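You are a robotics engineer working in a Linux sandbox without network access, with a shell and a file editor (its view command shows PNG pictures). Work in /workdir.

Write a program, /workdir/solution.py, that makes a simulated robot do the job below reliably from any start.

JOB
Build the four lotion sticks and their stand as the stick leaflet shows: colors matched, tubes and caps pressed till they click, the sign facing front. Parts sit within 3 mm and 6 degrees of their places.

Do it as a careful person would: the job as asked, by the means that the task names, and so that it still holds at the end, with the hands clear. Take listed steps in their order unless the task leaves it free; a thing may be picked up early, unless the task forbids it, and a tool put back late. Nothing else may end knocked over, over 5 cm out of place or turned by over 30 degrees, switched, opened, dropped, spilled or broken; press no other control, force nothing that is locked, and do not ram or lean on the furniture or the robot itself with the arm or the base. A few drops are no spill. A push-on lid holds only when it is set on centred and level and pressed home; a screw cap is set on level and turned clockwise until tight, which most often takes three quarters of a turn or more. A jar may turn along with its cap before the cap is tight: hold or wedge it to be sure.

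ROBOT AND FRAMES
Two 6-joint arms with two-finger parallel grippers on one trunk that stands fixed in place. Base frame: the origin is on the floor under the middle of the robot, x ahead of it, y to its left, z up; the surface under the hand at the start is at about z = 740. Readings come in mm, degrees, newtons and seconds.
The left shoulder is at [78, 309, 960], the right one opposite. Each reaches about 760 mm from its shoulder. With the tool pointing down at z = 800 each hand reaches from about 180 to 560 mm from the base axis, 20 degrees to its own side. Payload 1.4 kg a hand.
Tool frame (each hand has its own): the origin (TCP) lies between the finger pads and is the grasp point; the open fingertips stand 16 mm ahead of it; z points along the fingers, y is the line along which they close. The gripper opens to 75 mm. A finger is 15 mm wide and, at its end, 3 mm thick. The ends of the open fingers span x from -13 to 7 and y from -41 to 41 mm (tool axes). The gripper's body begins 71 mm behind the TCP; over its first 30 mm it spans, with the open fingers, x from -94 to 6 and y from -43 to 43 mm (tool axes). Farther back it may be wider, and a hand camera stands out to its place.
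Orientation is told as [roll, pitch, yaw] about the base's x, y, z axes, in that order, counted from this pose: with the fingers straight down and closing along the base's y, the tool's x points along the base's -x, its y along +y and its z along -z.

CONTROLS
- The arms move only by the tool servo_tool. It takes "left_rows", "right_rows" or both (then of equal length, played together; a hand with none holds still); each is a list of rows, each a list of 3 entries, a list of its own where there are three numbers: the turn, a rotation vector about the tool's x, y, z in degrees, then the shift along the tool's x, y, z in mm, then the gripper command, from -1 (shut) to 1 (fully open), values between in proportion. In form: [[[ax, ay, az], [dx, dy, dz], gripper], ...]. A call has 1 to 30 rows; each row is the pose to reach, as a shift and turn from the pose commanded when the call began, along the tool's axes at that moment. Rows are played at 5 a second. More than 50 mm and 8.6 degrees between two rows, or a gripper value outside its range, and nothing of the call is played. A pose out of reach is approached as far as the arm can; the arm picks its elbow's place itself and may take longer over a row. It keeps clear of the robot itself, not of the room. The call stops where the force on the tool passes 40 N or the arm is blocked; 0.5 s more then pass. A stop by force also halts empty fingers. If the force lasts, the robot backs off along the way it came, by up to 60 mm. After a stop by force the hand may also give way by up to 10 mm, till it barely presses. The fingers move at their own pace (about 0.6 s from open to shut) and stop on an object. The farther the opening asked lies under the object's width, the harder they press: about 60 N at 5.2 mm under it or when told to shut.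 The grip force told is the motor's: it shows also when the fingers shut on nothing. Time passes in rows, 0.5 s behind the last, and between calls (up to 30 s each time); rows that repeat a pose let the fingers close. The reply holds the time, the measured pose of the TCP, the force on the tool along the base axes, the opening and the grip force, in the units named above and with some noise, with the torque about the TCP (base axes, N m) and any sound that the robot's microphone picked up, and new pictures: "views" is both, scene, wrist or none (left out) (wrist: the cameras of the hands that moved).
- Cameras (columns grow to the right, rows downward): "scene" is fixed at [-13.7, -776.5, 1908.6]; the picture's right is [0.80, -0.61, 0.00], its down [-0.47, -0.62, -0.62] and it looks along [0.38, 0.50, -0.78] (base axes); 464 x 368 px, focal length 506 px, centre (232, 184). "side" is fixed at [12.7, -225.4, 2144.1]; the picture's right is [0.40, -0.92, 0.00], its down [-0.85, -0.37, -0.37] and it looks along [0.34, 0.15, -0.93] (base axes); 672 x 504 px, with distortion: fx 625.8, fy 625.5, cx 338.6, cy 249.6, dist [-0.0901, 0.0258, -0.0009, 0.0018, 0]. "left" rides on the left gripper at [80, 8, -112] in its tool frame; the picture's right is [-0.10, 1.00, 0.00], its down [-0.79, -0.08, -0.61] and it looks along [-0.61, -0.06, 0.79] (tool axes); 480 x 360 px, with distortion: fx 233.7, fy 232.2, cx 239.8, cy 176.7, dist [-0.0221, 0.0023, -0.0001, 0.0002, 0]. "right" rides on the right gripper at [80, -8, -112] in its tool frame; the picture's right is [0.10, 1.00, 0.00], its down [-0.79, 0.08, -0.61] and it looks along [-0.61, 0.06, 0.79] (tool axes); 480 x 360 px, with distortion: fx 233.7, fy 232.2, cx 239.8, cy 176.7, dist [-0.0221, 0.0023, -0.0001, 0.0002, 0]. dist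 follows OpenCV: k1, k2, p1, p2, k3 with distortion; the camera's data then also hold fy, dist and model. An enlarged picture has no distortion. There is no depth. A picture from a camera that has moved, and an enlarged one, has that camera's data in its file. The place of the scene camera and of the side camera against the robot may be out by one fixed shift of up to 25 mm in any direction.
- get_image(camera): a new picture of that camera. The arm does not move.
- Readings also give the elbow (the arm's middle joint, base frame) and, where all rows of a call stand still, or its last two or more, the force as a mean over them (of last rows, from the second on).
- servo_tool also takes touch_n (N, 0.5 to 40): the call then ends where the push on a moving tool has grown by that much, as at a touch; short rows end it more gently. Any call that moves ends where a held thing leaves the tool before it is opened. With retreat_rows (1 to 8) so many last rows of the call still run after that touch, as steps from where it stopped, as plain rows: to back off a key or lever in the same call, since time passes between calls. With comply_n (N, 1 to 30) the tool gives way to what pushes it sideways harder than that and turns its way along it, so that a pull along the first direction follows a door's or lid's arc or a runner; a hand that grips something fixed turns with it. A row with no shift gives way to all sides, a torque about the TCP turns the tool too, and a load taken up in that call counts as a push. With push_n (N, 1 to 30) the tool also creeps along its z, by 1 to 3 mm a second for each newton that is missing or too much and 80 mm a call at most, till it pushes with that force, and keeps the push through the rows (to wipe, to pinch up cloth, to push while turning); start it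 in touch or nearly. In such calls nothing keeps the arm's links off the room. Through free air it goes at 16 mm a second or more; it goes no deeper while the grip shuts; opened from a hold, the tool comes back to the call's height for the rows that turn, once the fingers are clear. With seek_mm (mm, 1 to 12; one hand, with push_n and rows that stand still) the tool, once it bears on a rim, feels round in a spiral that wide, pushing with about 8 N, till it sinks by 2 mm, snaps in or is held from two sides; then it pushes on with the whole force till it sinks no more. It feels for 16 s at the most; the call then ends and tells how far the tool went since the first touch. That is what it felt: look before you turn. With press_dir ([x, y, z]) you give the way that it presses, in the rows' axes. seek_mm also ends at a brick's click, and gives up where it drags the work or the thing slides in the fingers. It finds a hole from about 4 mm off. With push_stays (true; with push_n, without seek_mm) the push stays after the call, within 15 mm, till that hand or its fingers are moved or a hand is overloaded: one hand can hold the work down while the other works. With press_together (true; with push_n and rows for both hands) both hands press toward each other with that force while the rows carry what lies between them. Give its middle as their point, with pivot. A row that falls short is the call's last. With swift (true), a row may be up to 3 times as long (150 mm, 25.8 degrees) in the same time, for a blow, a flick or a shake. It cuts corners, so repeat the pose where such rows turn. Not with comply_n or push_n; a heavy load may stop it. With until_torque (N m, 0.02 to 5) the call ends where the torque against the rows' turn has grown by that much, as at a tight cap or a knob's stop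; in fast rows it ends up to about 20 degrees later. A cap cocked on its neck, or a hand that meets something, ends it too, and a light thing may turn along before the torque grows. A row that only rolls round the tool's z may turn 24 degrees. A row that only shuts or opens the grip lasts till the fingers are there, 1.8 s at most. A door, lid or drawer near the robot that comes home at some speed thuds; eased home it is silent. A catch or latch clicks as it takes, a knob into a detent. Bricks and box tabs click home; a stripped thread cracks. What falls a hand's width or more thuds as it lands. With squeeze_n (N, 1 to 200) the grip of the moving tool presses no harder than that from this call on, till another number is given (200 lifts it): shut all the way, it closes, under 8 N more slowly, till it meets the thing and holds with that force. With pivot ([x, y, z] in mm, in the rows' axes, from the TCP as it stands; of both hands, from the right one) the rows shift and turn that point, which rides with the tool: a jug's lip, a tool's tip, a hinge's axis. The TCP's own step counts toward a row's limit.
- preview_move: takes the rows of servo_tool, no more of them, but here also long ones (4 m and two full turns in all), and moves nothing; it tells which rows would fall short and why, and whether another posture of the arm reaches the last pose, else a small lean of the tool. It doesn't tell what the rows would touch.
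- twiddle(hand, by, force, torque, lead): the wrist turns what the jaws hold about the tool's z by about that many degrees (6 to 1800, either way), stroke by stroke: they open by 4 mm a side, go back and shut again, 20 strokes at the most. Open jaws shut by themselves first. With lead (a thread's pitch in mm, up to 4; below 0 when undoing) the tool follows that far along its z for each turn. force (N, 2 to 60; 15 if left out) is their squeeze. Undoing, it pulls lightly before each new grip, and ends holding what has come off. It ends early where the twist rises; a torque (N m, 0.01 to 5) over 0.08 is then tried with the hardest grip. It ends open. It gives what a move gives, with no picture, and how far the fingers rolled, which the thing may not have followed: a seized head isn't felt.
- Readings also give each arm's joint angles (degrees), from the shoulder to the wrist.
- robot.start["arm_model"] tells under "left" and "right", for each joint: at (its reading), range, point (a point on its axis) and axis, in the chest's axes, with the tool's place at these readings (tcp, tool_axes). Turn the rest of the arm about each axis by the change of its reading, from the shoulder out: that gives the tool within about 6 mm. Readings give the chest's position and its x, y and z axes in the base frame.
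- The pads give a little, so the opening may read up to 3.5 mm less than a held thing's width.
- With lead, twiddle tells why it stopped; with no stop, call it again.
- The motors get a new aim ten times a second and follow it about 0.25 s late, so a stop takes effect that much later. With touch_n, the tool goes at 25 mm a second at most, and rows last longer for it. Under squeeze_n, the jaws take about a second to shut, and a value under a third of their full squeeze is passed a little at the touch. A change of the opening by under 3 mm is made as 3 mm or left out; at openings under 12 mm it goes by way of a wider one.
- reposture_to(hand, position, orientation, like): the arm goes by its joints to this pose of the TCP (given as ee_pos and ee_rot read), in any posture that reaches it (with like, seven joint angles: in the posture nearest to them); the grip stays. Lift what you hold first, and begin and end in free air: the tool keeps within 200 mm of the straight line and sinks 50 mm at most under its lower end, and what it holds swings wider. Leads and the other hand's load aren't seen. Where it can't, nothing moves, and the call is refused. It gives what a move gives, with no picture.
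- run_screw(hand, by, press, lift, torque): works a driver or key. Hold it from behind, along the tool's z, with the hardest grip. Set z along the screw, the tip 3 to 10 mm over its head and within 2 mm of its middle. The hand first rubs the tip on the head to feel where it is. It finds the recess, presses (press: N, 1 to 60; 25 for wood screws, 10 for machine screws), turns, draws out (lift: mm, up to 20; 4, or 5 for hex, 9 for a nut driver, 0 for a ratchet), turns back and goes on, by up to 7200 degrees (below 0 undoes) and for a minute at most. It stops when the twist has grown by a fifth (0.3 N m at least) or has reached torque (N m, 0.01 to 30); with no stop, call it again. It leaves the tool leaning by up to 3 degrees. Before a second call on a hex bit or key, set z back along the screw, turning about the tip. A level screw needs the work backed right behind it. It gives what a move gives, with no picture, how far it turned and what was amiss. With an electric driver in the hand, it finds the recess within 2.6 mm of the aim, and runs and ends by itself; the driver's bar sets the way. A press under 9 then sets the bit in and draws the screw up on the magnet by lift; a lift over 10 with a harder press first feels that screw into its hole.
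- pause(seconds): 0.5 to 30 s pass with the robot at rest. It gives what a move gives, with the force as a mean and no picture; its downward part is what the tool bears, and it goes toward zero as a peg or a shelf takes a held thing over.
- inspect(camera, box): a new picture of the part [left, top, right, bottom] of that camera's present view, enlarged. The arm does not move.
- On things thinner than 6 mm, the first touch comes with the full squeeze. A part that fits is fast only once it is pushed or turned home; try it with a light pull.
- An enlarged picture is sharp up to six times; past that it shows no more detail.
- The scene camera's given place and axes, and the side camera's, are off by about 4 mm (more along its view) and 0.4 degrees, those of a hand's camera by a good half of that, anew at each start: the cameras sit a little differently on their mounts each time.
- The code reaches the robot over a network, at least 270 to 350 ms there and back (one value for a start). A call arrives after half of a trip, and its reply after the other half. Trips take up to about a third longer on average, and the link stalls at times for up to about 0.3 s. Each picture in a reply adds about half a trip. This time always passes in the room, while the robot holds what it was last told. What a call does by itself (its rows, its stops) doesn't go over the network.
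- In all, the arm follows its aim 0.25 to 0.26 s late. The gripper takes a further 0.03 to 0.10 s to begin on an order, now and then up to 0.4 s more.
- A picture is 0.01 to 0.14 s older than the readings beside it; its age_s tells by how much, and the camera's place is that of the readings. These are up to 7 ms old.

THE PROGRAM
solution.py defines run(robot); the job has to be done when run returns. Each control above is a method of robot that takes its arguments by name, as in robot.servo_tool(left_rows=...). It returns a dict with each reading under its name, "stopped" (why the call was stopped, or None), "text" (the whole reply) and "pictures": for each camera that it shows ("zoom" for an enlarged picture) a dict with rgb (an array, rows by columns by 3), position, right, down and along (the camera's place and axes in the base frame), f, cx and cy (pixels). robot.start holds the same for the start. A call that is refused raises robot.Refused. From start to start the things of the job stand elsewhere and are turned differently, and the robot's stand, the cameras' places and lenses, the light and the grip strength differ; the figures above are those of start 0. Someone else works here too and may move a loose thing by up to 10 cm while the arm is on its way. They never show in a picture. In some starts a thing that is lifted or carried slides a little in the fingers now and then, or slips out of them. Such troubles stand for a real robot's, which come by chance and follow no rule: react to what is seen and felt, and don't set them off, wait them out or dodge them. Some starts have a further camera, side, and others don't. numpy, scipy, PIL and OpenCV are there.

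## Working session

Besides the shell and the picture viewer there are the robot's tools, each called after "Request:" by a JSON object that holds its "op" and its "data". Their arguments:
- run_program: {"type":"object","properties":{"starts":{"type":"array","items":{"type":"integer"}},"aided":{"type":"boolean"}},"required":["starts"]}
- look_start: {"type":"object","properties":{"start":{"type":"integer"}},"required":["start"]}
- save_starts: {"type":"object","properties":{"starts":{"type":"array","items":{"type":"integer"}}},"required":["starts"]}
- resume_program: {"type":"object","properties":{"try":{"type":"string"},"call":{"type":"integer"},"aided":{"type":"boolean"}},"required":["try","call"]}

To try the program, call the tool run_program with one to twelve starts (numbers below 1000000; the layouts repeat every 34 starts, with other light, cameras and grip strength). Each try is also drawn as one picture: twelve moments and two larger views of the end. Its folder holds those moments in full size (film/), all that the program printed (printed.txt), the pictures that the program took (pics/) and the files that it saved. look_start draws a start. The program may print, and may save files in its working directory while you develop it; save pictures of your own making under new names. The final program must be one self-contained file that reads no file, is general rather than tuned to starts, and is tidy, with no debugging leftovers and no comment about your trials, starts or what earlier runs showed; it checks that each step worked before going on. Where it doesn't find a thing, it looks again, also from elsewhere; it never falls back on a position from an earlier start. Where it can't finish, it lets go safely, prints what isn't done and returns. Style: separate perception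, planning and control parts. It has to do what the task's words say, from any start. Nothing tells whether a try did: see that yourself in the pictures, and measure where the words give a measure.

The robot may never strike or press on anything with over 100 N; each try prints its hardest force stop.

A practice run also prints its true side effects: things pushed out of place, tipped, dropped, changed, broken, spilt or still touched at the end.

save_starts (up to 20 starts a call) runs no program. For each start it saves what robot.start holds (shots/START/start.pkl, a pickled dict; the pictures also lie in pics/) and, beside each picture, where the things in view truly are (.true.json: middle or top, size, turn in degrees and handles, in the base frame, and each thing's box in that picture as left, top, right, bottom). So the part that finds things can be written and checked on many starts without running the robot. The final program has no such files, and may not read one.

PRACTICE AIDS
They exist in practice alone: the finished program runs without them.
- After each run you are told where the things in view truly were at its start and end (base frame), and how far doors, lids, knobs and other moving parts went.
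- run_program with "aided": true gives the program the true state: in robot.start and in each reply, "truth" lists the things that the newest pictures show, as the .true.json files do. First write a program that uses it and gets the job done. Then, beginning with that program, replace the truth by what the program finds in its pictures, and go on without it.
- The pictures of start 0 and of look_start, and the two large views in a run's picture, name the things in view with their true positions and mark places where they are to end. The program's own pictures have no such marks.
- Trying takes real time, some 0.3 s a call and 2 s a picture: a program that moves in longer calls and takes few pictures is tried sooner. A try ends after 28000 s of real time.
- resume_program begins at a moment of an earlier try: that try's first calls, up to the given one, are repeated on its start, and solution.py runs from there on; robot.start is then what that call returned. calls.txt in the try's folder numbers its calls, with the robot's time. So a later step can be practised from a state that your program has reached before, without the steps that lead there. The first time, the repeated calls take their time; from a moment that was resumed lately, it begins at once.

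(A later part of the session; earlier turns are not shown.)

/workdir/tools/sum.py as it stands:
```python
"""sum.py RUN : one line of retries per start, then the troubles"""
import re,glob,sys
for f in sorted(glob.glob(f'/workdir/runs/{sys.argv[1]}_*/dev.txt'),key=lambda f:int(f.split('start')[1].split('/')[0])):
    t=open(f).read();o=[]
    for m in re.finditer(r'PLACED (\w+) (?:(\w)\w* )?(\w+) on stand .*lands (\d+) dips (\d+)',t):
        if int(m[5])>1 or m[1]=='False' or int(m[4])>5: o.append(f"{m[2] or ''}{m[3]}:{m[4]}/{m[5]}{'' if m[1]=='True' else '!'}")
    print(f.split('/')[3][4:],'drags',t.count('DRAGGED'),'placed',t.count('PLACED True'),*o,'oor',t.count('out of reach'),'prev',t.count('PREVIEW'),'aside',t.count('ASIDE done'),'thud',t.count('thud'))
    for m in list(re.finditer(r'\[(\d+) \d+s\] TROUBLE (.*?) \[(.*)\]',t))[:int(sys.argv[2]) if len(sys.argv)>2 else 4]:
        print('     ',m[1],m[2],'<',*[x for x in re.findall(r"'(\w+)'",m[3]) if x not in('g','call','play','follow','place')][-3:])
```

Request:
{"op": "run_program", "data": {"starts": [35,39,41,44,52,53]}}

```text
start 35: the program ran to its end; ended at 1157 s after 796 calls; force stops 0; side effects: none; picture: runs/047_start35/film.png
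truly, at the start (base frame, mm): counter stand middle [534.0, -133.0, 755.0], turned -173.0 degrees; purple twist dial middle [443.0, 148.0, 772.0], turned -96.0 degrees; purple balm refill middle [543.0, -500.0, 774.0], turned -98.0 degrees; green twist dial middle [457.0, 279.0, 772.0], turned -96.0 degrees; green balm refill middle [562.0, -369.0, 774.0], turned -98.0 degrees; orange twist dial middle [436.0, 82.0, 772.0], turned -96.0 degrees; orange balm refill middle [552.0, -434.0, 774.0], turned -98.0 degrees; blue twist dial middle [450.0, 213.0, 772.0], turned -96.0 degrees; blue balm refill middle [571.0, -304.0, 774.0], turned -98.0 degrees; slotted post middle [621.0, 212.0, 820.0], turned -96.0 degrees; slotted post middle [610.0, 112.0, 820.0], turned -96.0 degrees; wooden sign middle [651.0, -415.0, 775.0], turned -98.0 degrees; purple tube middle [525.0, 205.0, 771.0], turned -96.0 degrees; purple cap middle [497.0, -293.0, 760.0], turned -98.0 degrees; green tube middle [510.0, 74.0, 771.0], turned -96.0 degrees; green cap middle [478.0, -423.0, 760.0], turned -98.0 degrees
truly, at the end (base frame, mm): counter stand middle [294.0, -17.0, 755.0], turned -91.0 degrees; purple twist dial middle [284.0, 70.0, 790.0], turned -125.0 degrees; purple balm refill middle [284.0, 70.0, 817.0], turned -22.0 degrees; green twist dial middle [283.0, 12.0, 790.0], turned -143.0 degrees; green balm refill middle [283.0, 12.0, 817.0], turned -23.0 degrees; orange twist dial middle [283.0, -46.0, 790.0], turned -128.0 degrees; orange balm refill middle [283.0, -45.0, 817.0], turned -40.0 degrees; blue twist dial middle [282.0, -104.0, 790.0], turned -141.0 degrees; blue balm refill middle [282.0, -103.0, 817.0], turned -55.0 degrees; slotted post middle [331.0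, 85.0, 826.0], turned -91.0 degrees; slotted post middle [328.0, -117.0, 826.0], turned 90.0 degrees; wooden sign middle [329.0, -13.0, 881.0], turned -91.0 degrees; purple tube middle [284.0, 70.0, 807.0], turned -95.0 degrees; purple cap middle [284.0, 70.0, 838.0], turned -39.0 degrees; green tube middle [283.0, 12.0, 807.0], turned -92.0 degrees; green cap middle [283.0, 12.0, 838.0], turned -25.0 degrees
All parts are in place.
796 calls 1157s cpu 175

start 39: the program ran to its end; ended at 1456 s after 987 calls; force stops 0; side effects: none; picture: runs/047_start39/film.png
truly, at the start (base frame, mm): counter stand middle [555.0, -50.0, 755.0], turned -95.0 degrees; purple twist dial middle [470.0, 242.0, 772.0], turned -71.0 degrees; purple balm refill middle [491.0, -462.0, 774.0], turned -100.0 degrees; green twist dial middle [426.0, 366.0, 772.0], turned -71.0 degrees; green balm refill middle [514.0, -332.0, 774.0], turned -100.0 degrees; orange twist dial middle [492.0, 180.0, 772.0], turned -71.0 degrees; orange balm refill middle [502.0, -397.0, 774.0], turned -100.0 degrees; blue twist dial middle [448.0, 304.0, 772.0], turned -71.0 degrees; blue balm refill middle [525.0, -267.0, 774.0], turned -100.0 degrees; slotted post middle [602.0, 377.0, 820.0], turned -71.0 degrees; slotted post middle [636.0, 282.0, 820.0], turned -71.0 degrees; wooden sign middle [601.0, -381.0, 775.0], turned -100.0 degrees; purple tube middle [519.0, 329.0, 771.0], turned -71.0 degrees; purple cap middle [451.0, -254.0, 760.0], turned -100.0 degrees; green tube middle [563.0, 205.0, 771.0], turned -71.0 degrees; green cap middle [428.0, -384.0, 760.0], turned -100.0 degrees
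truly, at the end (base frame, mm): counter stand middle [285.0, -20.0, 755.0], turned -92.0 degrees; purple twist dial middle [276.0, 68.0, 790.0], turned -115.0 degrees; purple balm refill middle [275.0, 69.0, 817.0], turned -27.0 degrees; green twist dial middle [274.0, 10.0, 790.0], turned -122.0 degrees; green balm refill middle [274.0, 10.0, 817.0], turned -41.0 degrees; orange twist dial middle [272.0, -48.0, 790.0], turned -116.0 degrees; orange balm refill middle [272.0, -48.0, 817.0], turned -41.0 degrees; blue twist dial middle [271.0, -106.0, 790.0], turned -132.0 degrees; blue balm refill middle [271.0, -106.0, 817.0], turned -58.0 degrees; slotted post middle [315.0, -125.0, 826.0], turned 88.0 degrees; slotted post middle [322.0, 84.0, 826.0], turned -92.0 degrees; wooden sign middle [318.0, -17.0, 859.0], turned -92.0 degrees; purple tube middle [276.0, 68.0, 807.0], turned -159.0 degrees; purple cap middle [276.0, 68.0, 838.0], turned -42.0 degrees; green tube middle [274.0, 10.0, 807.0], turned -83.0 degrees; green cap middle [274.0, 10.0, 838.0], turned -25.0 degrees
the orange cap isn't where it was
All parts are in place.
987 calls 1456s cpu 212

start 41: the program ran to its end; ended at 1257 s after 840 calls; force stops 0; side effects: none; picture: runs/047_start41/film.png
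truly, at the start (base frame, mm): counter stand middle [460.0, -145.0, 755.0], turned -58.0 degrees; purple twist dial middle [432.0, 131.0, 772.0], turned -85.0 degrees; purple balm refill middle [516.0, -552.0, 774.0], turned -89.0 degrees; green twist dial middle [421.0, 263.0, 772.0], turned -85.0 degrees; green balm refill middle [513.0, -420.0, 774.0], turned -89.0 degrees; orange twist dial middle [437.0, 65.0, 772.0], turned -85.0 degrees; orange balm refill middle [514.0, -486.0, 774.0], turned -89.0 degrees; blue twist dial middle [426.0, 197.0, 772.0], turned -85.0 degrees; blue balm refill middle [512.0, -354.0, 774.0], turned -89.0 degrees; slotted post middle [594.0, 228.0, 820.0], turned -85.0 degrees; slotted post middle [602.0, 128.0, 820.0], turned -85.0 degrees; wooden sign middle [609.0, -451.0, 775.0], turned -89.0 degrees; purple tube middle [501.0, 203.0, 771.0], turned -85.0 degrees; purple cap middle [437.0, -355.0, 760.0], turned -89.0 degrees; green tube middle [512.0, 72.0, 771.0], turned -85.0 degrees; green cap middle [439.0, -487.0, 760.0], turned -89.0 degrees
truly, at the end (base frame, mm): counter stand middle [294.0, -19.0, 755.0], turned -90.0 degrees; purple twist dial middle [282.0, 69.0, 790.0], turned -97.0 degrees; purple balm refill middle [283.0, 69.0, 817.0], turned -1.0 degrees; green twist dial middle [283.0, 11.0, 790.0], turned -129.0 degrees; green balm refill middle [283.0, 11.0, 817.0], turned -17.0 degrees; orange twist dial middle [282.0, -47.0, 790.0], turned -117.0 degrees; orange balm refill middle [283.0, -47.0, 817.0], turned -26.0 degrees; blue twist dial middle [282.0, -106.0, 790.0], turned -131.0 degrees; blue balm refill middle [282.0, -106.0, 817.0], turned -44.0 degrees; slotted post middle [329.0,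 81.0, 826.0], turned -90.0 degrees; slotted post middle [328.0, -119.0, 826.0], turned 91.0 degrees; wooden sign middle [328.0, -18.0, 881.0], turned -90.0 degrees; purple tube middle [282.0, 69.0, 807.0], turned -89.0 degrees; purple cap middle [282.0, 69.0, 838.0], turned -14.0 degrees; green tube middle [283.0, 11.0, 807.0], turned -90.0 degrees; green cap middle [283.0, 11.0, 838.0], turned 1.0 degrees
the stand isn't where it was
All parts are in place.
840 calls 1257s cpu 189

start 44: the program ran to its end; ended at 1360 s after 907 calls; force stops 0; side effects: none; picture: runs/047_start44/film.png
truly, at the start (base frame, mm): counter stand middle [478.0, -74.0, 755.0], turned -95.0 degrees; purple twist dial middle [463.0, 203.0, 772.0], turned -86.0 degrees; purple balm refill middle [520.0, -493.0, 774.0], turned -94.0 degrees; green twist dial middle [455.0, 335.0, 772.0], turned -86.0 degrees; green balm refill middle [530.0, -361.0, 774.0], turned -94.0 degrees; orange twist dial middle [467.0, 137.0, 772.0], turned -86.0 degrees; orange balm refill middle [525.0, -427.0, 774.0], turned -94.0 degrees; blue twist dial middle [459.0, 269.0, 772.0], turned -86.0 degrees; blue balm refill middle [535.0, -295.0, 774.0], turned -94.0 degrees; slotted post middle [627.0, 296.0, 820.0], turned -86.0 degrees; slotted post middle [634.0, 196.0, 820.0], turned -86.0 degrees; wooden sign middle [622.0, -401.0, 775.0], turned -94.0 degrees; purple tube middle [534.0, 273.0, 771.0], turned -86.0 degrees; purple cap middle [460.0, -290.0, 760.0], turned -94.0 degrees; green tube middle [542.0, 142.0, 771.0], turned -86.0 degrees; green cap middle [450.0, -421.0, 760.0], turned -94.0 degrees
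truly, at the end (base frame, mm): counter stand middle [295.0, -25.0, 755.0], turned -90.0 degrees; purple twist dial middle [283.0, 62.0, 790.0], turned -115.0 degrees; purple balm refill middle [283.0, 63.0, 817.0], turned -19.0 degrees; green twist dial middle [284.0, 4.0, 790.0], turned -147.0 degrees; green balm refill middle [284.0, 3.0, 817.0], turned -42.0 degrees; orange twist dial middle [284.0, -54.0, 790.0], turned -132.0 degrees; orange balm refill middle [285.0, -53.0, 817.0], turned -36.0 degrees; blue twist dial middle [285.0, -112.0, 790.0], turned -146.0 degrees; blue balm refill middle [285.0, -112.0, 817.0], turned -45.0 degrees; slotted post middle [331.0, -125.0, 826.0], turned 91.0 degrees; slotted post middle [329.0, 76.0, 826.0], turned -90.0 degrees; wooden sign middle [330.0, -23.0, 881.0], turned -89.0 degrees; purple tube middle [283.0, 62.0, 807.0], turned -99.0 degrees; purple cap middle [283.0, 62.0, 838.0], turned -33.0 degrees; green tube middle [284.0, 4.0, 807.0], turned -91.0 degrees; green cap middle [284.0, 4.0, 838.0], turned -18.0 degrees
All parts are in place.
907 calls 1360s cpu 204

start 52: the program ran to its end; ended at 1510 s after 1013 calls; force stops 0; side effects: none; picture: runs/047_start52/film.png
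truly, at the start (base frame, mm): counter stand middle [513.0, -12.0, 755.0], turned 98.0 degrees; purple twist dial middle [462.0, 332.0, 772.0], turned -100.0 degrees; purple balm refill middle [490.0, -419.0, 774.0], turned -90.0 degrees; green twist dial middle [485.0, 462.0, 772.0], turned -100.0 degrees; green balm refill middle [490.0, -287.0, 774.0], turned -90.0 degrees; orange twist dial middle [450.0, 267.0, 772.0], turned -100.0 degrees; orange balm refill middle [490.0, -353.0, 774.0], turned -90.0 degrees; blue twist dial middle [473.0, 397.0, 772.0], turned -100.0 degrees; blue balm refill middle [490.0, -221.0, 774.0], turned -90.0 degrees; slotted post middle [644.0, 383.0, 820.0], turned -100.0 degrees; slotted post middle [626.0, 285.0, 820.0], turned -100.0 degrees; wooden sign middle [585.0, -320.0, 775.0], turned -90.0 degrees; purple tube middle [547.0, 384.0, 771.0], turned -100.0 degrees; purple cap middle [415.0, -221.0, 760.0], turned -90.0 degrees; green tube middle [523.0, 254.0, 771.0], turned -100.0 degrees; green cap middle [415.0, -353.0, 760.0], turned -90.0 degrees
truly, at the end (base frame, mm): counter stand middle [277.0, -30.0, 755.0], turned -69.0 degrees; purple twist dial middle [236.0, 47.0, 790.0], turned -125.0 degrees; purple balm refill middle [236.0, 46.0, 817.0], turned 4.0 degrees; green twist dial middle [256.0, -8.0, 790.0], turned -142.0 degrees; green balm refill middle [256.0, -8.0, 817.0], turned -16.0 degrees; orange twist dial middle [277.0, -61.0, 790.0], turned -146.0 degrees; orange balm refill middle [276.0, -61.0, 817.0], turned -33.0 degrees; blue twist dial middle [297.0, -116.0, 790.0], turned -153.0 degrees; blue balm refill middle [297.0, -117.0, 817.0], turned -43.0 degrees; slotted post middle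 [346.0, -111.0, 826.0], turned 111.0 degrees; slotted post middle [274.0, 77.0, 826.0], turned -69.0 degrees; wooden sign middle [309.0, -16.0, 881.0], turned -69.0 degrees; purple tube middle [236.0, 47.0, 807.0], turned -69.0 degrees; purple cap middle [236.0, 47.0, 838.0], turned -22.0 degrees; green tube middle [256.0, -8.0, 807.0], turned -84.0 degrees; green cap middle [256.0, -8.0, 838.0], turned 0.0 degrees
the second post doesn't go in
All parts are in place.
1013 calls 1510s cpu 232

start 53: the program ran to its end; ended at 1354 s after 875 calls; force stops 0; side effects: none; picture: runs/047_start53/film.png
truly, at the start (base frame, mm): counter stand middle [558.0, -135.0, 755.0], turned -94.0 degrees; purple twist dial middle [465.0, 176.0, 772.0], turned -99.0 degrees; purple balm refill middle [535.0, -567.0, 774.0], turned -76.0 degrees; green twist dial middle [487.0, 306.0, 772.0], turned -99.0 degrees; green balm refill middle [503.0, -439.0, 774.0], turned -76.0 degrees; orange twist dial middle [454.0, 111.0, 772.0], turned -99.0 degrees; orange balm refill middle [519.0, -503.0, 774.0], turned -76.0 degrees; blue twist dial middle [476.0, 241.0, 772.0], turned -99.0 degrees; blue balm refill middle [486.0, -375.0, 774.0], turned -76.0 degrees; slotted post middle [646.0, 230.0, 820.0], turned -99.0 degrees; slotted post middle [630.0, 131.0, 820.0], turned -99.0 degrees; wooden sign middle [603.0, -448.0, 775.0], turned -76.0 degrees; purple tube middle [550.0, 229.0, 771.0], turned -99.0 degrees; purple cap middle [414.0, -393.0, 760.0], turned -76.0 degrees; green tube middle [528.0, 99.0, 771.0], turned -99.0 degrees; green cap middle [446.0, -521.0, 760.0], turned -76.0 degrees
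truly, at the end (base frame, mm): counter stand middle [296.0, -25.0, 755.0], turned -89.0 degrees; purple twist dial middle [284.0, 62.0, 790.0], turned -128.0 degrees; purple balm refill middle [284.0, 62.0, 817.0], turned 19.0 degrees; green twist dial middle [285.0, 4.0, 790.0], turned -164.0 degrees; green balm refill middle [285.0, 3.0, 817.0], turned 2.0 degrees; orange twist dial middle [285.0, -54.0, 790.0], turned -128.0 degrees; orange balm refill middle [286.0, -54.0, 817.0], turned 0.0 degrees; blue twist dial middle [286.0, -111.0, 790.0], turned -143.0 degrees; blue balm refill middle [286.0, -111.0, 817.0], turned -17.0 degrees; slotted post middle [331.0, 77.0, 826.0], turned -89.0 degrees; slotted post middle [333.0, -125.0, 826.0], turned 91.0 degrees; wooden sign middle [332.0, -21.0, 881.0], turned -89.0 degrees; purple tube middle [284.0, 62.0, 807.0], turned -91.0 degrees; purple cap middle [284.0, 62.0, 838.0], turned 0.0 degrees; green tube middle [285.0, 4.0, 807.0], turned -90.0 degrees; green cap middle [285.0, 4.0, 838.0], turned -11.0 degrees
All parts are in place.
875 calls 1354s cpu 193
```

```bash
cd /workdir && python3 tools/sum.py 047; grep -n "===== sign" runs/047_start39/dev.txt; awk '/===== sign/{f=1} f' runs/047_start39/dev.txt | grep -v "^\[[0-9]* [0-9]*s\]   fit" | cut -c1-260 | tail -45
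```

```text
start35 drags 1 placed 19 spost:3/1! oor 0 prev 0 aside 0 thud 0
start39 drags 1 placed 19 ocap:5/2 bcap:4/2 fpost:4/2 spost:6/1! sign:20/7 oor 0 prev 0 aside 0 thud 0
      574 the orange cap isn't where it was < assemble take approach
start41 drags 1 placed 19 spost:1/1! oor 0 prev 0 aside 0 thud 0
      56 the stand isn't where it was < drag_stand approach
start44 drags 1 placed 19 gtube:7/1 gcap:3/2 bcap:2/2 spost:16/4! oor 0 prev 0 aside 0 thud 0
start52 drags 2 placed 19 spost:32/10! oor 0 prev 0 aside 0 thud 0
      845 the second post doesn't go in < assemble fit enter
start53 drags 1 placed 19 pcap:4/2 spost:6/2! spost:7/1 oor 0 prev 0 aside 0 thud 0
1490:[858 1241s] ===== sign right tilt 14 headings 82 90
[943 1381s] dip sign 110 [ 1.5  2.8 47.3] [ 0.2 -0.5  0.2] grasp [10.4 -0.  56.7] F [1.  2.7 2.3] lean 0.3 lean 0.0
[944 1384s]   R n=1 [ 0.   0.  -1.1] err [ 0.7  2.2 -0.9] at [325.  -15.8 957.2] F [3.2 3.1 3.4] w 3.3 32.8 
[945 1384s] dip sign 110 [ 1.7  6.4 45.6] [ 1.2 -0.6  0.3] grasp [10.3  0.  56.8] F [3.2 3.1 3.4] lean 0.4 lean 0.0
[946 1386s]   R n=4 [-0.  -0.  10.4] err [-0.9 -2.5 -3.2] at [324.  -18.2 964.3] F [-1.6 -1.2 -2.1] w 3.3 32.3 
[947 1386s] enter sign 110 [ 0.9  3.  52.3] [ 0.6 -0.2  0.2] grasp [10.2  0.  56.8] F [-1.6 -1.2 -2.1] lean 0.2 lean 0.0
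[948 1390s]   R n=8 [-0.9 -2.3  0.4] err [-1.  -1.7  2. ] at [322.3 -22.4 966.2] F [1.7 1.8 1.3] w 3.3 32.4 
[949 1390s] aim sign 110 [-0.7 -2.3 54.4] [-0.7  0.  -0.4] grasp [10.3  0.  56.7] F [1.7 1.8 1.3] lean 0.0 lean 0.0
[950 1394s]   R n=8 [ 0.8  1.6 -2.1] err [0.2 0.  1.3] at [323.3 -20.7 965.5] F [0.6 1.6 1.1] w 3.3 33.0 
[951 1394s] aim sign 110 [ 0.5  0.1 53.7] [-0.  -0.1  0.3] grasp [10.4  0.  56.7] F [0.6 1.6 1.1] lean 0.0 lean 0.0
[952 1398s]   R n=8 [-0.2 -0.  -0.7] err [-0.9  0.7 -1.6] at [322.2 -20.1 963.2] F [2.3 1.6 0.4] w 3.3 32.6 
[953 1398s] aim sign 110 [-0.5  0.4 51.5] [ 0.  -0.  -0.1] grasp [10.3  0.  56.7] F [2.3 1.6 0.4] lean 0.0 lean 0.0
[954 1401s]   R n=4 [ 0.  0. -5.] err [1.  0.5 0.4] at [323.4 -19.8 958.7] F [1.1 2.1 1.1] w 3.3 32.6 
[955 1401s] dip sign 110 [ 0.2  1.4 47. ] [ 0.3 -0.   0. ] grasp [10.3  0.  56.7] F [1.1 2.1 1.1] lean 0.2 lean 0.0
[956 1404s]   R n=1 [ 0.   0.  -1.1] err [0.6 1.2 0.2] at [323.9 -18.6 957.9] F [2.5 2.  2.2] w 3.3 32.6 
[957 1404s] dip sign 110 [ 0.4  3.2 46.3] [ 0.8 -0.1  0.1] grasp [10.3  0.  56.7] F [2.5 2.  2.2] lean 0.3 lean 0.0
[958 1406s]   R n=4 [-0.  -0.  10.4] err [-0.4 -2.4 -2. ] at [323.6 -20.9 966.3] F [-0.3 -0.2 -3. ] w 3.3 32.7 
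[959 1406s] enter sign 110 [-0.2  0.9 54.5] [0.5 0.1 0. ] grasp [10.3  0.  56.7] F [-0.3 -0.2 -3. ] lean 0.2 lean 0.0
[960 1410s]   R n=8 [ 0.1 -0.4 -1.9] err [0.1 0.  2. ] at [323.7 -21.2 966.2] F [0.5 1.7 0.6] w 3.3 32.8 
[961 1410s] aim sign 110 [ 0.7 -0.5 54.5] [-0.2 -0.1  0.2] grasp [10.3  0.  56.7] F [0.5 1.7 0.6] lean 0.0 lean 0.0
[962 1414s]   R n=8 [-0.6  0.3 -2. ] err [-0.2 -0.2 -1.5] at [323.1 -21.3 962.7] F [2.8 3.  1.9] w 3.3 32.3 
[963 1414s] aim sign 110 [-0.3 -0.8 50.8] [-0.3  0.1 -0.2] grasp [10.3 -0.  56.7] F [2.8 3.  1.9] lean 0.0 lean 0.0
[964 1418s]   R n=8 [0.1 0.3 1. ] err [-0.  -0.2  1.1] at [323.2 -21.5 964.8] F [2.  2.6 0.5] w 3.3 32.4 
[965 1418s] aim sign 110 [-0.1 -0.4 53. ] [-0.1 -0.1 -0.3] grasp [10.4  0.  56.8] F [2.  2.6 0.5] lean 0.0 lean 0.0
[966 1421s]   R n=5 [ 0.   0.  -6.7] err [1.  0.8 0.5] at [324.  -20.6 958.7] F [2.1 3.  2. ] w 3.3 32.9 
[967 1421s] dip sign 110 [ 0.5  1.  47. ] [ 0.3 -0.2  0. ] grasp [10.4  0.  56.8] F [2.1 3.  2. ] lean 0.3 lean 0.0
[968 1424s]   R n=5 [ -0.2  -0.7 -13.5] err [0.1 4.6 1.4] at [323.6 -16.6 946.8] F [-2.4 -2.8  2.2] w 3.3 33.1 
[969 1424s] lower sign 110 [ 0.6  8.9 34.8] [ 3.8 -0.2  0.2] grasp [ 7.6  0.  58.1] F [-2.4 -2.8  2.2] lean 0.2 lean 0.0
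[970 1427s]   R n=3 [-0.5 -5.  -6.7] err [ 0.9  1.4 -0. ] at [324.1 -20.2 939.8] F [-2.4 -2.7  1.4] w 3.3 32.2 
[971 1427s] lower sign 110 [ 1.1  7.2 26.3] [4.5 0.3 0.3] grasp [ 2.8  0.  59.9] F [-2.4 -2.7  1.4] lean 0.2 lean 0.0
[972 1430s]   R n=2 [-1.2 -2.6 -5.3] err [ 0.5  0.5 -0.8] at [323.3 -22.1 932.9] F [-2.1 -3.1  1.9] w 3.3 32.8 
[973 1430s] lower sign 100 [ 1.2  5.9 18. ] [ 3.8 -0.2  0.1] grasp [-2.   0.1 61.3] F [-2.1 -3.1  1.9] lean 0.0 lean 0.0
[974 1433s]   R n=3 [-0.8 -1.9 -6.5] err [ 0.  -0.8  0.2] at [322.4 -24.8 925.7] F [-3.4 -4.2  1.5] w 3.3 32.8 
[975 1433s] lower sign 100 [0.  3.7 9.7] [ 3.3  0.1 -0.2] grasp [-6.2  0.1 62.3] F [-3.4 -4.2  1.5] lean 0.0 lean 0.0
[976 1436s]   R n=3 [ 0.2 -0.2 -6.7] err [-1.  -3.3 -1.1] at [321.3 -28.2 917.1] F [2.2 1.7 0. ] w 3.3 32.6 
[977 1436s] lower sign 100 [-1.2 -1.9 -0.2] [1.6 0.2 0.2] grasp [-9.7  0.2 62.9] F [2.2 1.7 0. ] lean 0.0 lean 0.0
[978 1440s]   R n=7 [0.8 1.3 0. ] push_n=4 comply_n=2 err [ -1.9  -2.1 -10.5] at [320.2 -29.4 906.3] F [-0.9 -0.5  0.9] w 3.3 32.1 
[979 1440s] press sign 100 [ -2.7   0.1 -11. ] [4.8 0.6 0.3] grasp [-13.2   0.2  62.9] F [-0.9 -0.5  0.9] lean 0.0 lean 0.0
[980 1444s]   R n=5 [0. 0. 0.] push_n=1 comply_n=1 err [-0.1 -0.8 -2. ] at [320.1 -30.2 904.4] F [-1.3 -0.9  0.2] w 3.3 32.5 
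[981 1445s]   R n=2 [0. 0. 0.] squeeze_n=200 err [ 0.1 -0.1 -1.2] at [320.2 -30.3 903.3] F [2.4 2.  0.4] w 14.3 0.0 
[982 1447s]   R n=4 [ 0.6  1.4 45. ] err [-0.3  1.2 -3.3] at [320.4 -27.4 944.9] F [ 0.5  0.6 -1.3] w 14.3 0.1 
[983 1447s] PLACED True sign on stand [ -0.   34.9 110.1] lean 0.7 yaw 0.6 lands 20 dips 7 cpu 212
[983 1447s] SAVED sign after call 983
[985 1452s]   L n=14 [ 96.6 302.9 -28. ] err [-1.6 -4.8 -3.9] at [288.5 345.3 996.1] F [2.9 0.  2.3] w 75.0 0.1 
[987 1456s]   R n=14 [ -43.  -305.    51.5] err [-1.3 -3.1  5.3] at [ 288.1 -353.4 1005. ] F [3.4 0.2 1.8] w 14.3 0.1 
[987 1456s] END
```

View /workdir/runs/047_start39/film.png

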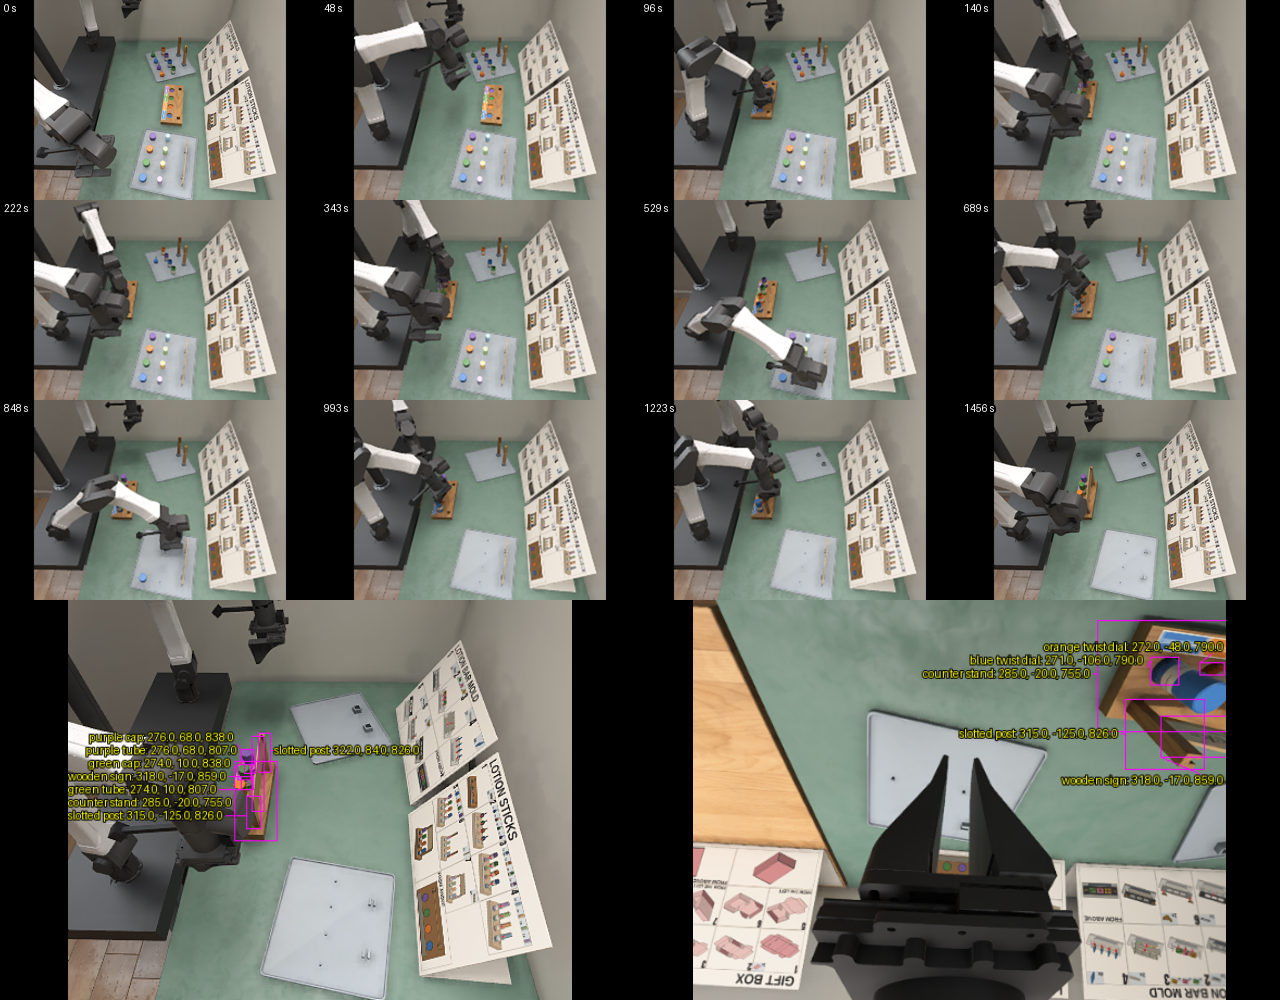

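```bash
cd /workdir && awk '/===== sign/{f=1} f' runs/047_start39/dev.txt | cut -c1-230 | sed -n '1,200p' | grep -v "fit[0-9]* Sig:[0-9.]* (1)" | head -70
```

```text
[858 1241s] ===== sign right tilt 14 headings 82 90
[860 1247s]   L n=14 [ -4.7 323.8  50.2] err [4.9 0.9 0.2] at [ 295.   350.9 1000.1] F [-0.2 -0.4 -0.5] w 75.0 0.0 
[862 1252s]   R n=14 [ 277.1 -269.4  -79.2] err [ 0.4 -2.2 -2.1] at [ 607.1 -387.2  841.9] F [ 9.5 -2.5 -0.4] w 26.4 0.2 
[864 1254s]   R n=3 [  1.4   7.2 -19. ] err [-2.8  0.9 -0.6] at [ 607.4 -379.4  822.6] F [10.2 -1.3 -1.3] w 26.4 0.1 
[866 1256s]   R n=2 [  8.    2.1 -14.8] err [0.4 0.  1.1] at [ 614.2 -376.7  809.2] F [ 8.  -0.7 -2.1] w 26.4 0.0 
[867 1258s]   R n=1 [ 1.   1.2 -6.8] err [ 2.4 -0.2  2.6] at [ 617.4 -375.5  805. ] F [-8.6  1.5  0.6] w 26.4 0.1 
[868 1258s]   R n=1 [-2.4  0.2 -2.6] err [1.1 0.2 1.3] at [ 616.1 -375.1  803.5] F [ 3.4 -0.9  0.4] w 26.4 0.0 
[869 1260s]   R n=1 [-1.1 -0.2 -1.3] err [-4.1  0.6 -3.1] at [ 610.9 -374.9  798.9] F [ 7.3 -0.9 -0.3] w 26.4 0.2 
[870 1261s]   R n=1 [ 4.1 -0.6  3.1] err [0.2 0.1 1.5] at [ 615.2 -375.3  803.8] F [-6.   0.9  0.3] w 26.4 0.1 
[871 1262s]   R n=1 [-0.2 -0.1 -1.4] err [0.5 0.6 1.2] at [ 615.5 -374.7  803.6] F [-1.9  0.2  0.7] w 26.4 0.0 
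[872 1265s]   R n=2 [0. 0. 0.] squeeze_n=12 err [-6.5  1.  -0.5] at [ 609.  -374.   802.6] F [-8.9  1.7  0.7] w 3.7 12.7 
[873 1267s]   R n=3 [-5.5  0.3  0.3] err [ 4.4 -0.9  0.7] at [ 607.9 -374.6  803.3] F [ 1.  -0.3  1.1] w 3.7 12.8 
[874 1269s]   R n=7 [-0.1  0.  40. ] squeeze_n=20.0 err [ 3.6  0.1 -0. ] at [ 611.4 -374.3  843.3] F [3.7 0.  0.4] w 3.5 21.2 
[875 1270s]   R n=2 [0. 0. 0.] squeeze_n=40 err [-1.   0.4 -1.4] at [ 610.4 -374.   841.8] F [1.7 0.  0.1] w 3.3 32.6 
[876 1270s]   fit795 Sig:0.91 Sta:0.92 sPos:0.63 oTub:0.17 (8) seen 0.40 [ 0.5 -0.  -1.3  0.1 -0.1 -0.5] [ 1.4  1.  -0.5  0.9 -0.1 -0.4]
[876 1270s]   fit796 Sig:0.91 Sta:0.92 sPos:0.63 fPos:0.59 (4) seen 0.40 [ 0.1  0.2 -1.3  0.1 -0.2 -0.5] [ 1.2  1.2 -0.4  0.9 -0.2 -0.4]
[876 1270s] held [10.4  0.1 57.2] [-0.1  0.9 -0. ] 3.3
[878 1276s]   R n=17 [-274.3  349.6  164.1] err [-0.4 -3.2 -2.1] at [ 322.   -24.  1003.8] F [ 0.9  1.4 -1.1] w 3.3 32.7 
[879 1276s]   fit797 Sta:0.97 gDia:0.10 oDia:0.14 oTub:0.75 (8) seen 0.26 [-0.2  0.9 -0.1 -0.2  0.2  0.1] [ 0.3  0.  -0.1  0.  -0.  -0.1]
[879 1276s]   fit798 Sta:0.97 oTub:0.75 gTub:0.59 oCap:0.75 (5) seen 0.26 [-0.2  0.9 -0.  -0.2  0.2  0.1] [ 0.3  0.  -0.1  0.  -0.  -0.1]
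[880 1276s]   fit806 Sig:0.84 Sta:0.67 oCap:0.81 gCap:0.73 (8) seen 0.39 [ 0.1  0.   0.2 -0.   0.  -0. ] [ 0.1 -0.3  0.6 -0.3 -0.1 -0. ]
[880 1276s]   fit807 sPos:0.00 Sta:0.68 oCap:0.80 oTub:0.63 (8) seen 0.00 [ 0.1  0.   0.1 -0.   0.  -0. ] [-0.  0. -0.  0. -0.  0.]
[880 1276s] carry sign 110 [-1.7 -2.9 91.8] [-0.3  0.   0.8] grasp [10.6  0.1 56.8] F [ 0.9  1.4 -1.1] lean 0.0 lean 0.0
[882 1283s]   L n=14 [-103.2 -302.9   26.7] err [ 0.2  2.1 -1. ] at [ 208.6   55.4 1020.3] F [ 0.3 -3.   1.7] w 75.0 0.0 
[883 1283s]   fit808 Sta:0.83 oTub:0.23 oCap:0.78 gCap:0.76 (8) seen 0.04 [-1.2  0.   0.9  0.2 -0.1 -0.3] [ 0.1  0.2  0.4 -0.1  0.  -0. ]
[884 1286s]   R n=2 [  1.8   2.7 -11. ] err [-1.9 -1.1  0.6] at [321.  -22.1 993.4] F [-3.5 -3.4 -2.2] w 3.3 32.6 
[885 1286s]   fit816 Sig:0.81 Sta:0.71 oCap:0.79 gCap:0.71 (8) seen 0.39 [ 0.6 -0.2  0.6 -0.   0.  -0.1] [ 0.7 -0.4  0.7 -0.1 -0.1 -0.1]
[885 1286s]   fit817 sPos:0.00 Sta:0.72 oCap:0.80 oTub:0.58 (8) seen 0.00 [ 0.2  0.   0.2 -0.   0.  -0. ] [-0.  0. -0.  0. -0. -0.]
[885 1286s] come sign 110 [-1.3 -2.  82.3] [-0.5  0.2 -0.1] grasp [10.6  0.  56.5] F [-3.5 -3.4 -2.2] lean 0.0 lean 0.0
[886 1288s]   R n=4 [  1.2   1.6 -22.4] err [0.2 1.8 2.7] at [322.8 -19.  974.2] F [ 0.6 -0.5  1.2] w 3.3 32.3 
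[887 1291s]   R n=8 [ -0.1  -1.8 -10.2] err [-0.8  0.4 -2. ] at [321.9 -20.5 962. ] F [ 0.2  1.6 -0.6] w 3.3 32.4 
[888 1291s]   fit825 Sig:0.76 Sta:0.72 oCap:0.75 gCap:0.71 (8) seen 0.38 [-0.2 -0.   0.4 -0.2  0.2  0. ] [-0.6 -0.6  0.4 -0.3  0.1  0. ]
[888 1291s]   fit826 sPos:0.00 Sta:0.72 oCap:0.75 oTub:0.62 (8) seen 0.00 [ 0.2  0.1  0.2 -0.1  0.   0. ] [-0.  0. -0.  0. -0. -0.]
[888 1291s] aim sign 110 [-1.5 -0.4 50.8] [-0.4  0.1 -0.2] grasp [10.6  0.  56.3] F [ 0.2  1.6 -0.6] lean 0.0 lean 0.0
[889 1295s]   R n=8 [ 1.3 -0.   1.6] err [ 0.4 -0.9  0.5] at [323.3 -21.7 964.4] F [-0.1 -0.2  1.4] w 3.3 32.9 
[890 1295s]   fit834 Sig:0.81 Sta:0.77 oCap:0.74 gCap:0.71 (8) seen 0.39 [ 0.2  0.4  0.2  0.   0.1 -0. ] [ 0.1  0.4  0.3 -0.   0.  -0. ]
[890 1295s]   fit835 sPos:0.00 Sta:0.78 oCap:0.74 oTub:0.64 (8) seen 0.00 [ 0.1  0.1  0.1 -0.   0.  -0. ] [-0.  0. -0.  0. -0. -0.]
[890 1295s] aim sign 110 [ 0.7 -0.4 53.3] [-0.1 -0.1  0.1] grasp [10.6  0.  56.3] F [-0.1 -0.2  1.4] lean 0.0 lean 0.0
[891 1298s]   R n=5 [ 0.   0.  -6.9] err [0.5 3.9 0.4] at [323.7 -17.4 958.3] F [1.  2.  1.6] w 3.3 32.2 
[892 1298s]   fit843 Sig:0.79 Sta:0.73 gCap:0.71 oCap:0.76 (8) seen 0.39 [ 0.3 -0.1  0.  -0.   0.  -0. ] [ 0.3 -0.2  0.1 -0.1 -0.   0. ]
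[892 1298s]   fit844 sPos:0.00 Sta:0.74 oCap:0.76 oTub:0.66 (8) seen 0.00 [ 0.1 -0.   0.  -0.   0.  -0. ] [ 0.  0.  0. -0. -0.  0.]
[892 1298s] dip sign 110 [ 1.4  4.1 47.1] [ 0.8 -0.3  0.4] grasp [10.7 -0.  56.2] F [1.  2.  1.6] lean 0.3 lean 0.0
[893 1300s]   R n=2 [ 0.   0.  -1.9] err [1.1 1.  0.2] at [325.1 -16.5 956.7] F [1.2 2.3 3.8] w 3.3 33.1 
[894 1300s]   fit852 Sig:0.78 Sta:0.74 gCap:0.69 oCap:0.78 (8) seen 0.39 [-0.1  0.2 -0.   0.   0.1 -0. ] [-0.3  0.6  0.   0.4  0.1  0. ]
[894 1300s]   fit853 sPos:0.00 Sta:0.74 oCap:0.78 oTub:0.66 (8) seen 0.00 [ 0.   0.  -0.1  0.   0.  -0. ] [-0. -0.  0. -0. -0. -0.]
[894 1300s] dip sign 110 [ 1.7  6.6 45.5] [ 1.6 -0.2  0.5] grasp [10.4  0.  56.3] F [1.2 2.3 3.8] lean 0.3 lean 0.0
[895 1303s]   R n=4 [-0.  -0.   9.8] err [-0.7 -2.2 -1.7] at [324.3 -18.5 964.6] F [-3.6 -1.5 -1.6] w 3.3 32.8 
[896 1303s]   fit861 Sig:0.78 Sta:0.75 gCap:0.68 oCap:0.77 (8) seen 0.39 [ 0.1 -0.   0.2 -0.   0.   0. ] [-0.   0.   0.1  0.1  0.   0. ]
[896 1303s]   fit862 sPos:0.00 Sta:0.76 oCap:0.76 oTub:0.60 (8) seen 0.00 [ 0.1  0.   0.1 -0.   0.   0. ] [-0. -0. -0.  0. -0. -0.]
[896 1303s] enter sign 110 [ 1.1  3.7 53.5] [1.1 0.1 0.3] grasp [10.3  0.  56.3] F [-3.6 -1.5 -1.6] lean 0.1 lean 0.0
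[897 1307s]   R n=8 [-1.3 -2.6 -0.8] err [-0.3 -2.5  0.6] at [322.9 -23.7 964.3] F [1.9 2.5 1. ] w 3.3 32.3 
[898 1307s]   fit870 Sig:0.80 Sta:0.78 oCap:0.74 gCap:0.71 (8) seen 0.39 [ 0.2 -0.2 -0.  -0.1 -0.  -0. ] [ 0.3 -0.3 -0.1 -0.1 -0.  -0. ]
[898 1307s]   fit871 sPos:0.00 Sta:0.78 oCap:0.73 oTub:0.65 (8) seen 0.00 [ 0. -0.  0. -0.  0. -0.] [ 0.  0. -0.  0. -0.  0.]
[898 1307s] aim sign 110 [ 0.3 -3.5 52.9] [-0.7 -0.1 -0.6] grasp [10.3 -0.  56.3] F [1.9 2.5 1. ] lean 0.0 lean 0.0
[899 1311s]   R n=8 [-0.1  2.8 -0.5] err [-1.4  0.4 -0.4] at [321.5 -20.7 963.4] F [2.6 2.7 1.5] w 3.3 32.5 
[900 1311s]   fit879 Sig:0.78 Sta:0.77 oCap:0.74 gCap:0.69 (8) seen 0.39 [ 0.3 -0.2  0.  -0.1 -0.  -0. ] [ 0.3 -0.5 -0.2 -0.1 -0.   0. ]
[900 1311s]   fit880 sPos:0.00 Sta:0.77 oCap:0.74 oTub:0.64 (8) seen 0.00 [ 0.   0.   0.1 -0.   0.  -0. ] [-0.  0. -0.  0. -0. -0.]
[900 1311s] aim sign 110 [-1.1 -0.2 51.9] [-0.2 -0.1  0.2] grasp [10.3 -0.  56.3] F [2.6 2.7 1.5] lean 0.0 lean 0.0
[901 1315s]   R n=8 [ 0.7 -0.   0.3] err [ 0.6  0.5 -0. ] at [323.1 -20.5 963.6] F [ 1.7  2.1 -0.5] w 3.3 32.7 
[902 1315s]   fit888 Sig:0.82 Sta:0.77 oCap:0.75 gCap:0.69 (8) seen 0.38 [ 0.   0.1 -0.  -0.   0.  -0. ] [ 0.1 -0.  -0.  -0.1 -0.  -0. ]
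[902 1315s]   fit889 sPos:0.00 Sta:0.77 oCap:0.75 oTub:0.67 (8) seen 0.00 [ 0.   0.   0.1 -0.   0.  -0. ] [-0. -0. -0.  0. -0.  0.]
[902 1315s] aim sign 110 [ 0.4  0.6 52.2] [-0.  -0.2  0.2] grasp [10.4 -0.  56.3] F [ 1.7  2.1 -0.5] lean 0.0 lean 0.0
[903 1318s]   R n=5 [ 0.   0.  -5.8] err [0.7 0.4 1.3] at [323.8 -20.  959.1] F [0.5 1.3 1.9] w 3.3 32.7 
[904 1318s]   fit897 Sig:0.80 Sta:0.78 gCap:0.69 oCap:0.78 (8) seen 0.38 [ 0.1  0.1  0.2 -0.   0.1 -0. ] [-0.1  0.   0.1 -0.   0.  -0. ]
[904 1318s]   fit898 sPos:0.00 Sta:0.78 oCap:0.78 oTub:0.62 (8) seen 0.00 [ 0.1  0.   0.1 -0.   0.  -0. ] [-0. -0. -0.  0. -0.  0.]
[904 1318s] dip sign 110 [ 1.1  1.4 47.9] [ 0.1 -0.4  0.2] grasp [10.4 -0.  56.3] F [0.5 1.3 1.9] lean 0.1 lean 0.0
[905 1320s]   R n=2 [ 0.   0.  -1.7] err [0.8 3.  0.3] at [324.5 -16.9 958. ] F [0.8 2.1 2.3] w 3.3 32.6 
[906 1320s]   fit906 Sig:0.81 Sta:0.77 gCap:0.67 oCap:0.75 (8) seen 0.38 [ 0.1 -0.   0.   0.   0.  -0. ] [ 0.   0.1  0.1  0.2  0.  -0. ]
[906 1320s]   fit907 sPos:0.00 Sta:0.77 oCap:0.75 oTub:0.66 (8) seen 0.00 [ 0. -0. -0.  0.  0. -0.] [ 0.  0.  0. -0. -0.  0.]
[906 1320s] dip sign 110 [ 1.7  5.3 46.8] [ 1.1 -0.4  0.5] grasp [10.3 -0.  56.3] F [0.8 2.1 2.3] lean 0.3 lean 0.0
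```

```bash
cd /workdir && grep -n "PLACED.*post\|slot \|DRAGGED" runs/047_start39/dev.txt | cut -c1-200; awk '/===== sign/{f=1} f' runs/047_start39/dev.txt | cut -c1-200 | grep -v "fit[0-9]* Sig:[0-9.]* (1)" | tail -62 | grep fit
```

```text
52:[26 18s] slot first post True -74
76:[34 32s] slot second post True -70
172:[84 99s] DRAGGED [287.4 -16.9 740.2] -91
1240:[755 1090s] slot first post True 0
1241:[755 1090s] PLACED True first post on stand [-99.9  35.4   9.8] lean 0.2 yaw 0.4 lands 4 dips 2 cpu 140
1384:[811 1174s] slot second post True -89
1385:[811 1174s] PLACED False second post on stand [100.   35.2  10.4] lean 0.3 yaw -89.2 lands 6 dips 1 cpu 155
1487:[858 1241s] slot second post True -179
1488:[858 1241s] PLACED True second post on stand [100.1  35.3  10.1] lean 0.0 yaw -179.5 lands 2 dips 1 cpu 166
[959 1406s]   fit1134 Sig:0.80 Sta:0.77 oCap:0.74 gCap:0.72 (8) seen 0.38 [-0.   0.1 -0.1  0.   0.1  0. ] [-0.1  0.1 -0.1 -0.   0.   0. ]
[959 1406s]   fit1135 sPos:0.00 Sta:0.77 oCap:0.74 oTub:0.62 (8) seen 0.00 [ 0.  0.  0. -0.  0. -0.] [-0. -0. -0.  0. -0. -0.]
[961 1410s]   fit1143 Sig:0.80 Sta:0.79 oCap:0.76 gCap:0.71 (8) seen 0.38 [ 0.2 -0.2  0.1 -0.  -0.  -0. ] [ 0.3 -0.2  0.   0.  -0.  -0. ]
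[961 1410s]   fit1144 sPos:0.00 Sta:0.79 oCap:0.76 oTub:0.67 (8) seen 0.00 [ 0.  -0.   0.1 -0.  -0.  -0. ] [-0.  0. -0. -0. -0.  0.]
[963 1414s]   fit1152 Sig:0.77 Sta:0.79 oCap:0.75 gCap:0.71 (8) seen 0.38 [-0.  -0.2 -0.  -0.   0.   0. ] [ 0.  -0.3 -0.1 -0.1 -0.   0. ]
[963 1414s]   fit1153 sPos:0.00 Sta:0.79 oCap:0.75 oTub:0.66 (8) seen 0.00 [ 0. -0.  0. -0.  0. -0.] [-0.  0. -0.  0. -0.  0.]
[965 1418s]   fit1161 Sig:0.80 Sta:0.79 oCap:0.75 gCap:0.68 (8) seen 0.38 [-0.1  0.1  0.1 -0.   0.   0. ] [-0.1  0.  -0.  -0.1  0.  -0. ]
[965 1418s]   fit1162 sPos:0.00 Sta:0.80 oCap:0.75 oTub:0.66 (8) seen 0.00 [ 0.  0.  0. -0.  0. -0.] [-0. -0. -0.  0. -0. -0.]
[967 1421s]   fit1170 Sig:0.81 Sta:0.79 gCap:0.72 oCap:0.75 (8) seen 0.38 [-0.   0.1  0.1  0.   0.  -0. ] [-0.   0.1  0.1 -0.   0.  -0. ]
[967 1421s]   fit1171 sPos:0.00 Sta:0.80 oCap:0.76 oTub:0.69 (8) seen 0.00 [ 0.  0.  0. -0.  0. -0.] [-0. -0. -0.  0. -0.  0.]
[969 1424s]   fit1179 Sig:0.77 Sta:0.75 gCap:0.69 oCap:0.79 (8) seen 0.41 [ 0.2 -0.2  0.2  0.1  0.   0. ] [ 0.1  3.1 -0.3  2.6  0.1  0.1]
[969 1424s]   fit1180 sPos:0.00 Sta:0.75 oCap:0.78 oTub:0.70 (8) seen 0.00 [-0.  -0.1 -0.   0.   0.  -0. ] [-0.  0.  0. -0. -0.  0.]
[971 1427s]   fit1188 Sig:0.76 Sta:0.78 gCap:0.69 oCap:0.76 (8) seen 0.43 [ 0.3 -0.1 -0.2  0.1  0.1 -0. ] [ 0.1  5.2 -0.9  3.8  0.2  0.2]
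[971 1427s]   fit1189 sPos:0.00 Sta:0.80 oCap:0.77 oTub:0.72 (8) seen 0.00 [-0.1 -0.1 -0.   0.   0.  -0.1] [-0.   0.1  0.  -0.  -0.  -0. ]
[973 1430s]   fit1197 Sig:0.78 Sta:0.82 gCap:0.68 oCap:0.72 (8) seen 0.42 [-0.  -0.  -0.1  0.1 -0.  -0. ] [ 0.2  5.2 -0.9  3.7  0.   0.1]
[973 1430s]   fit1198 Sig:0.78 Sta:0.82 gCap:0.68 oCap:0.72 (7) seen 0.42 [-0.  -0.  -0.1  0.1 -0.  -0. ] [ 0.2  5.2 -0.9  3.7  0.   0.1]
[973 1430s]   fit1199 fPos:0.46 Sta:0.82 pCap:0.67 pTub:0.53 (8) seen 0.05 [-0. -0. -0.  0. -0.  0.] [ 0.1 -0.   0.  -0.   0.   0. ]
[973 1430s]   fit1200 sPos:0.00 Sta:0.83 oCap:0.72 oTub:0.71 (8) seen 0.00 [-0.1 -0.   0.   0.  -0.  -0.1] [-0.  0.  0. -0. -0. -0.]
[975 1433s]   fit1208 Sig:0.82 Sta:0.83 oCap:0.71 gCap:0.70 (8) seen 0.41 [-0.1  0.  -0.1  0.1  0.  -0.1] [ 0.   4.5 -0.8  3.3  0.1  0.1]
[975 1433s]   fit1209 fPos:0.14 Sta:0.81 pCap:0.54 pTub:0.51 (8) seen 0.01 [-0.  -0.  -0.1  0.  -0.   0. ] [ 0.1 -0.  -0.  -0.   0.  -0. ]
[975 1433s]   fit1210 sPos:0.00 Sta:0.83 bCap:0.51 bTub:0.02 (8) seen 0.00 [-0.1 -0.   0.1  0.   0.  -0.1] [-0.1  0.   0.   0.  -0.  -0. ]
[977 1436s]   fit1218 Sig:0.84 Sta:0.82 oCap:0.68 gCap:0.68 (8) seen 0.38 [-0.  -0.2 -0.  -0.1  0.  -0. ] [-0.   3.1 -0.9  2.6  0.1  0.1]
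[977 1436s]   fit1219 Sig:0.84 Sta:0.81 oCap:0.69 gCap:0.68 (6) seen 0.38 [-0.  -0.2  0.  -0.1  0.  -0. ] [-0.   3.1 -0.8  2.6  0.1  0.1]
[977 1436s]   fit1220 fPos:0.00 Sta:0.81 pCap:0.32 pTub:0.34 (8) seen 0.00 [-0.  -0.  -0.1 -0.  -0.   0. ] [ 0.1 -0.  -0.  -0.   0.  -0. ]
[977 1436s]   fit1221 sPos:0.00 Sta:0.82 bCap:0.60 bTub:0.07 (8) seen 0.00 [ 0.1  0.   0.2 -0.   0.   0. ] [-0.1  0.  -0.   0.  -0.  -0. ]
[979 1440s]   fit1229 Sig:0.89 Sta:0.81 oCap:0.69 gCap:0.68 (8) seen 0.40 [ 0.   0.   0.1 -0.   0.  -0. ] [-0.   3.5 -0.1  3.8  0.1 -0. ]
[979 1440s]   fit1230 Sig:0.89 Sta:0.81 oCap:0.69 gCap:0.68 (5) seen 0.40 [ 0.   0.   0.2 -0.   0.  -0. ] [-0.   3.6 -0.1  3.8  0.1 -0. ]
[979 1440s]   fit1231 fPos:0.00 Sta:0.81 pCap:0.23 pTub:0.06 (8) seen 0.00 [-0. -0. -0.  0. -0.  0.] [ 0.  0. -0. -0.  0. -0.]
[979 1440s]   fit1232 sPos:0.00 Sta:0.82 bCap:0.60 bTub:0.06 (8) seen 0.00 [ 0.1  0.   0.3 -0.   0.  -0. ] [ 0.   0.1 -0.   0.  -0.   0. ]
[983 1447s]   fit1233 Sig:0.76 Sta:0.77 oCap:0.69 gCap:0.67 (8) seen 0.83 [ 0.3  0.4  0.  -0.   0.  -0. ] [-0.4 -0.2 -1.   0.5 -0.5  0.6]
[983 1447s]   fit1234 Sig:0.77 Sta:0.76 oCap:0.70 gCap:0.66 (4) seen 0.84 [ 0.3  0.3  0.  -0.   0.  -0. ] [-0.4 -0.2 -1.   0.5 -0.5  0.6]
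```

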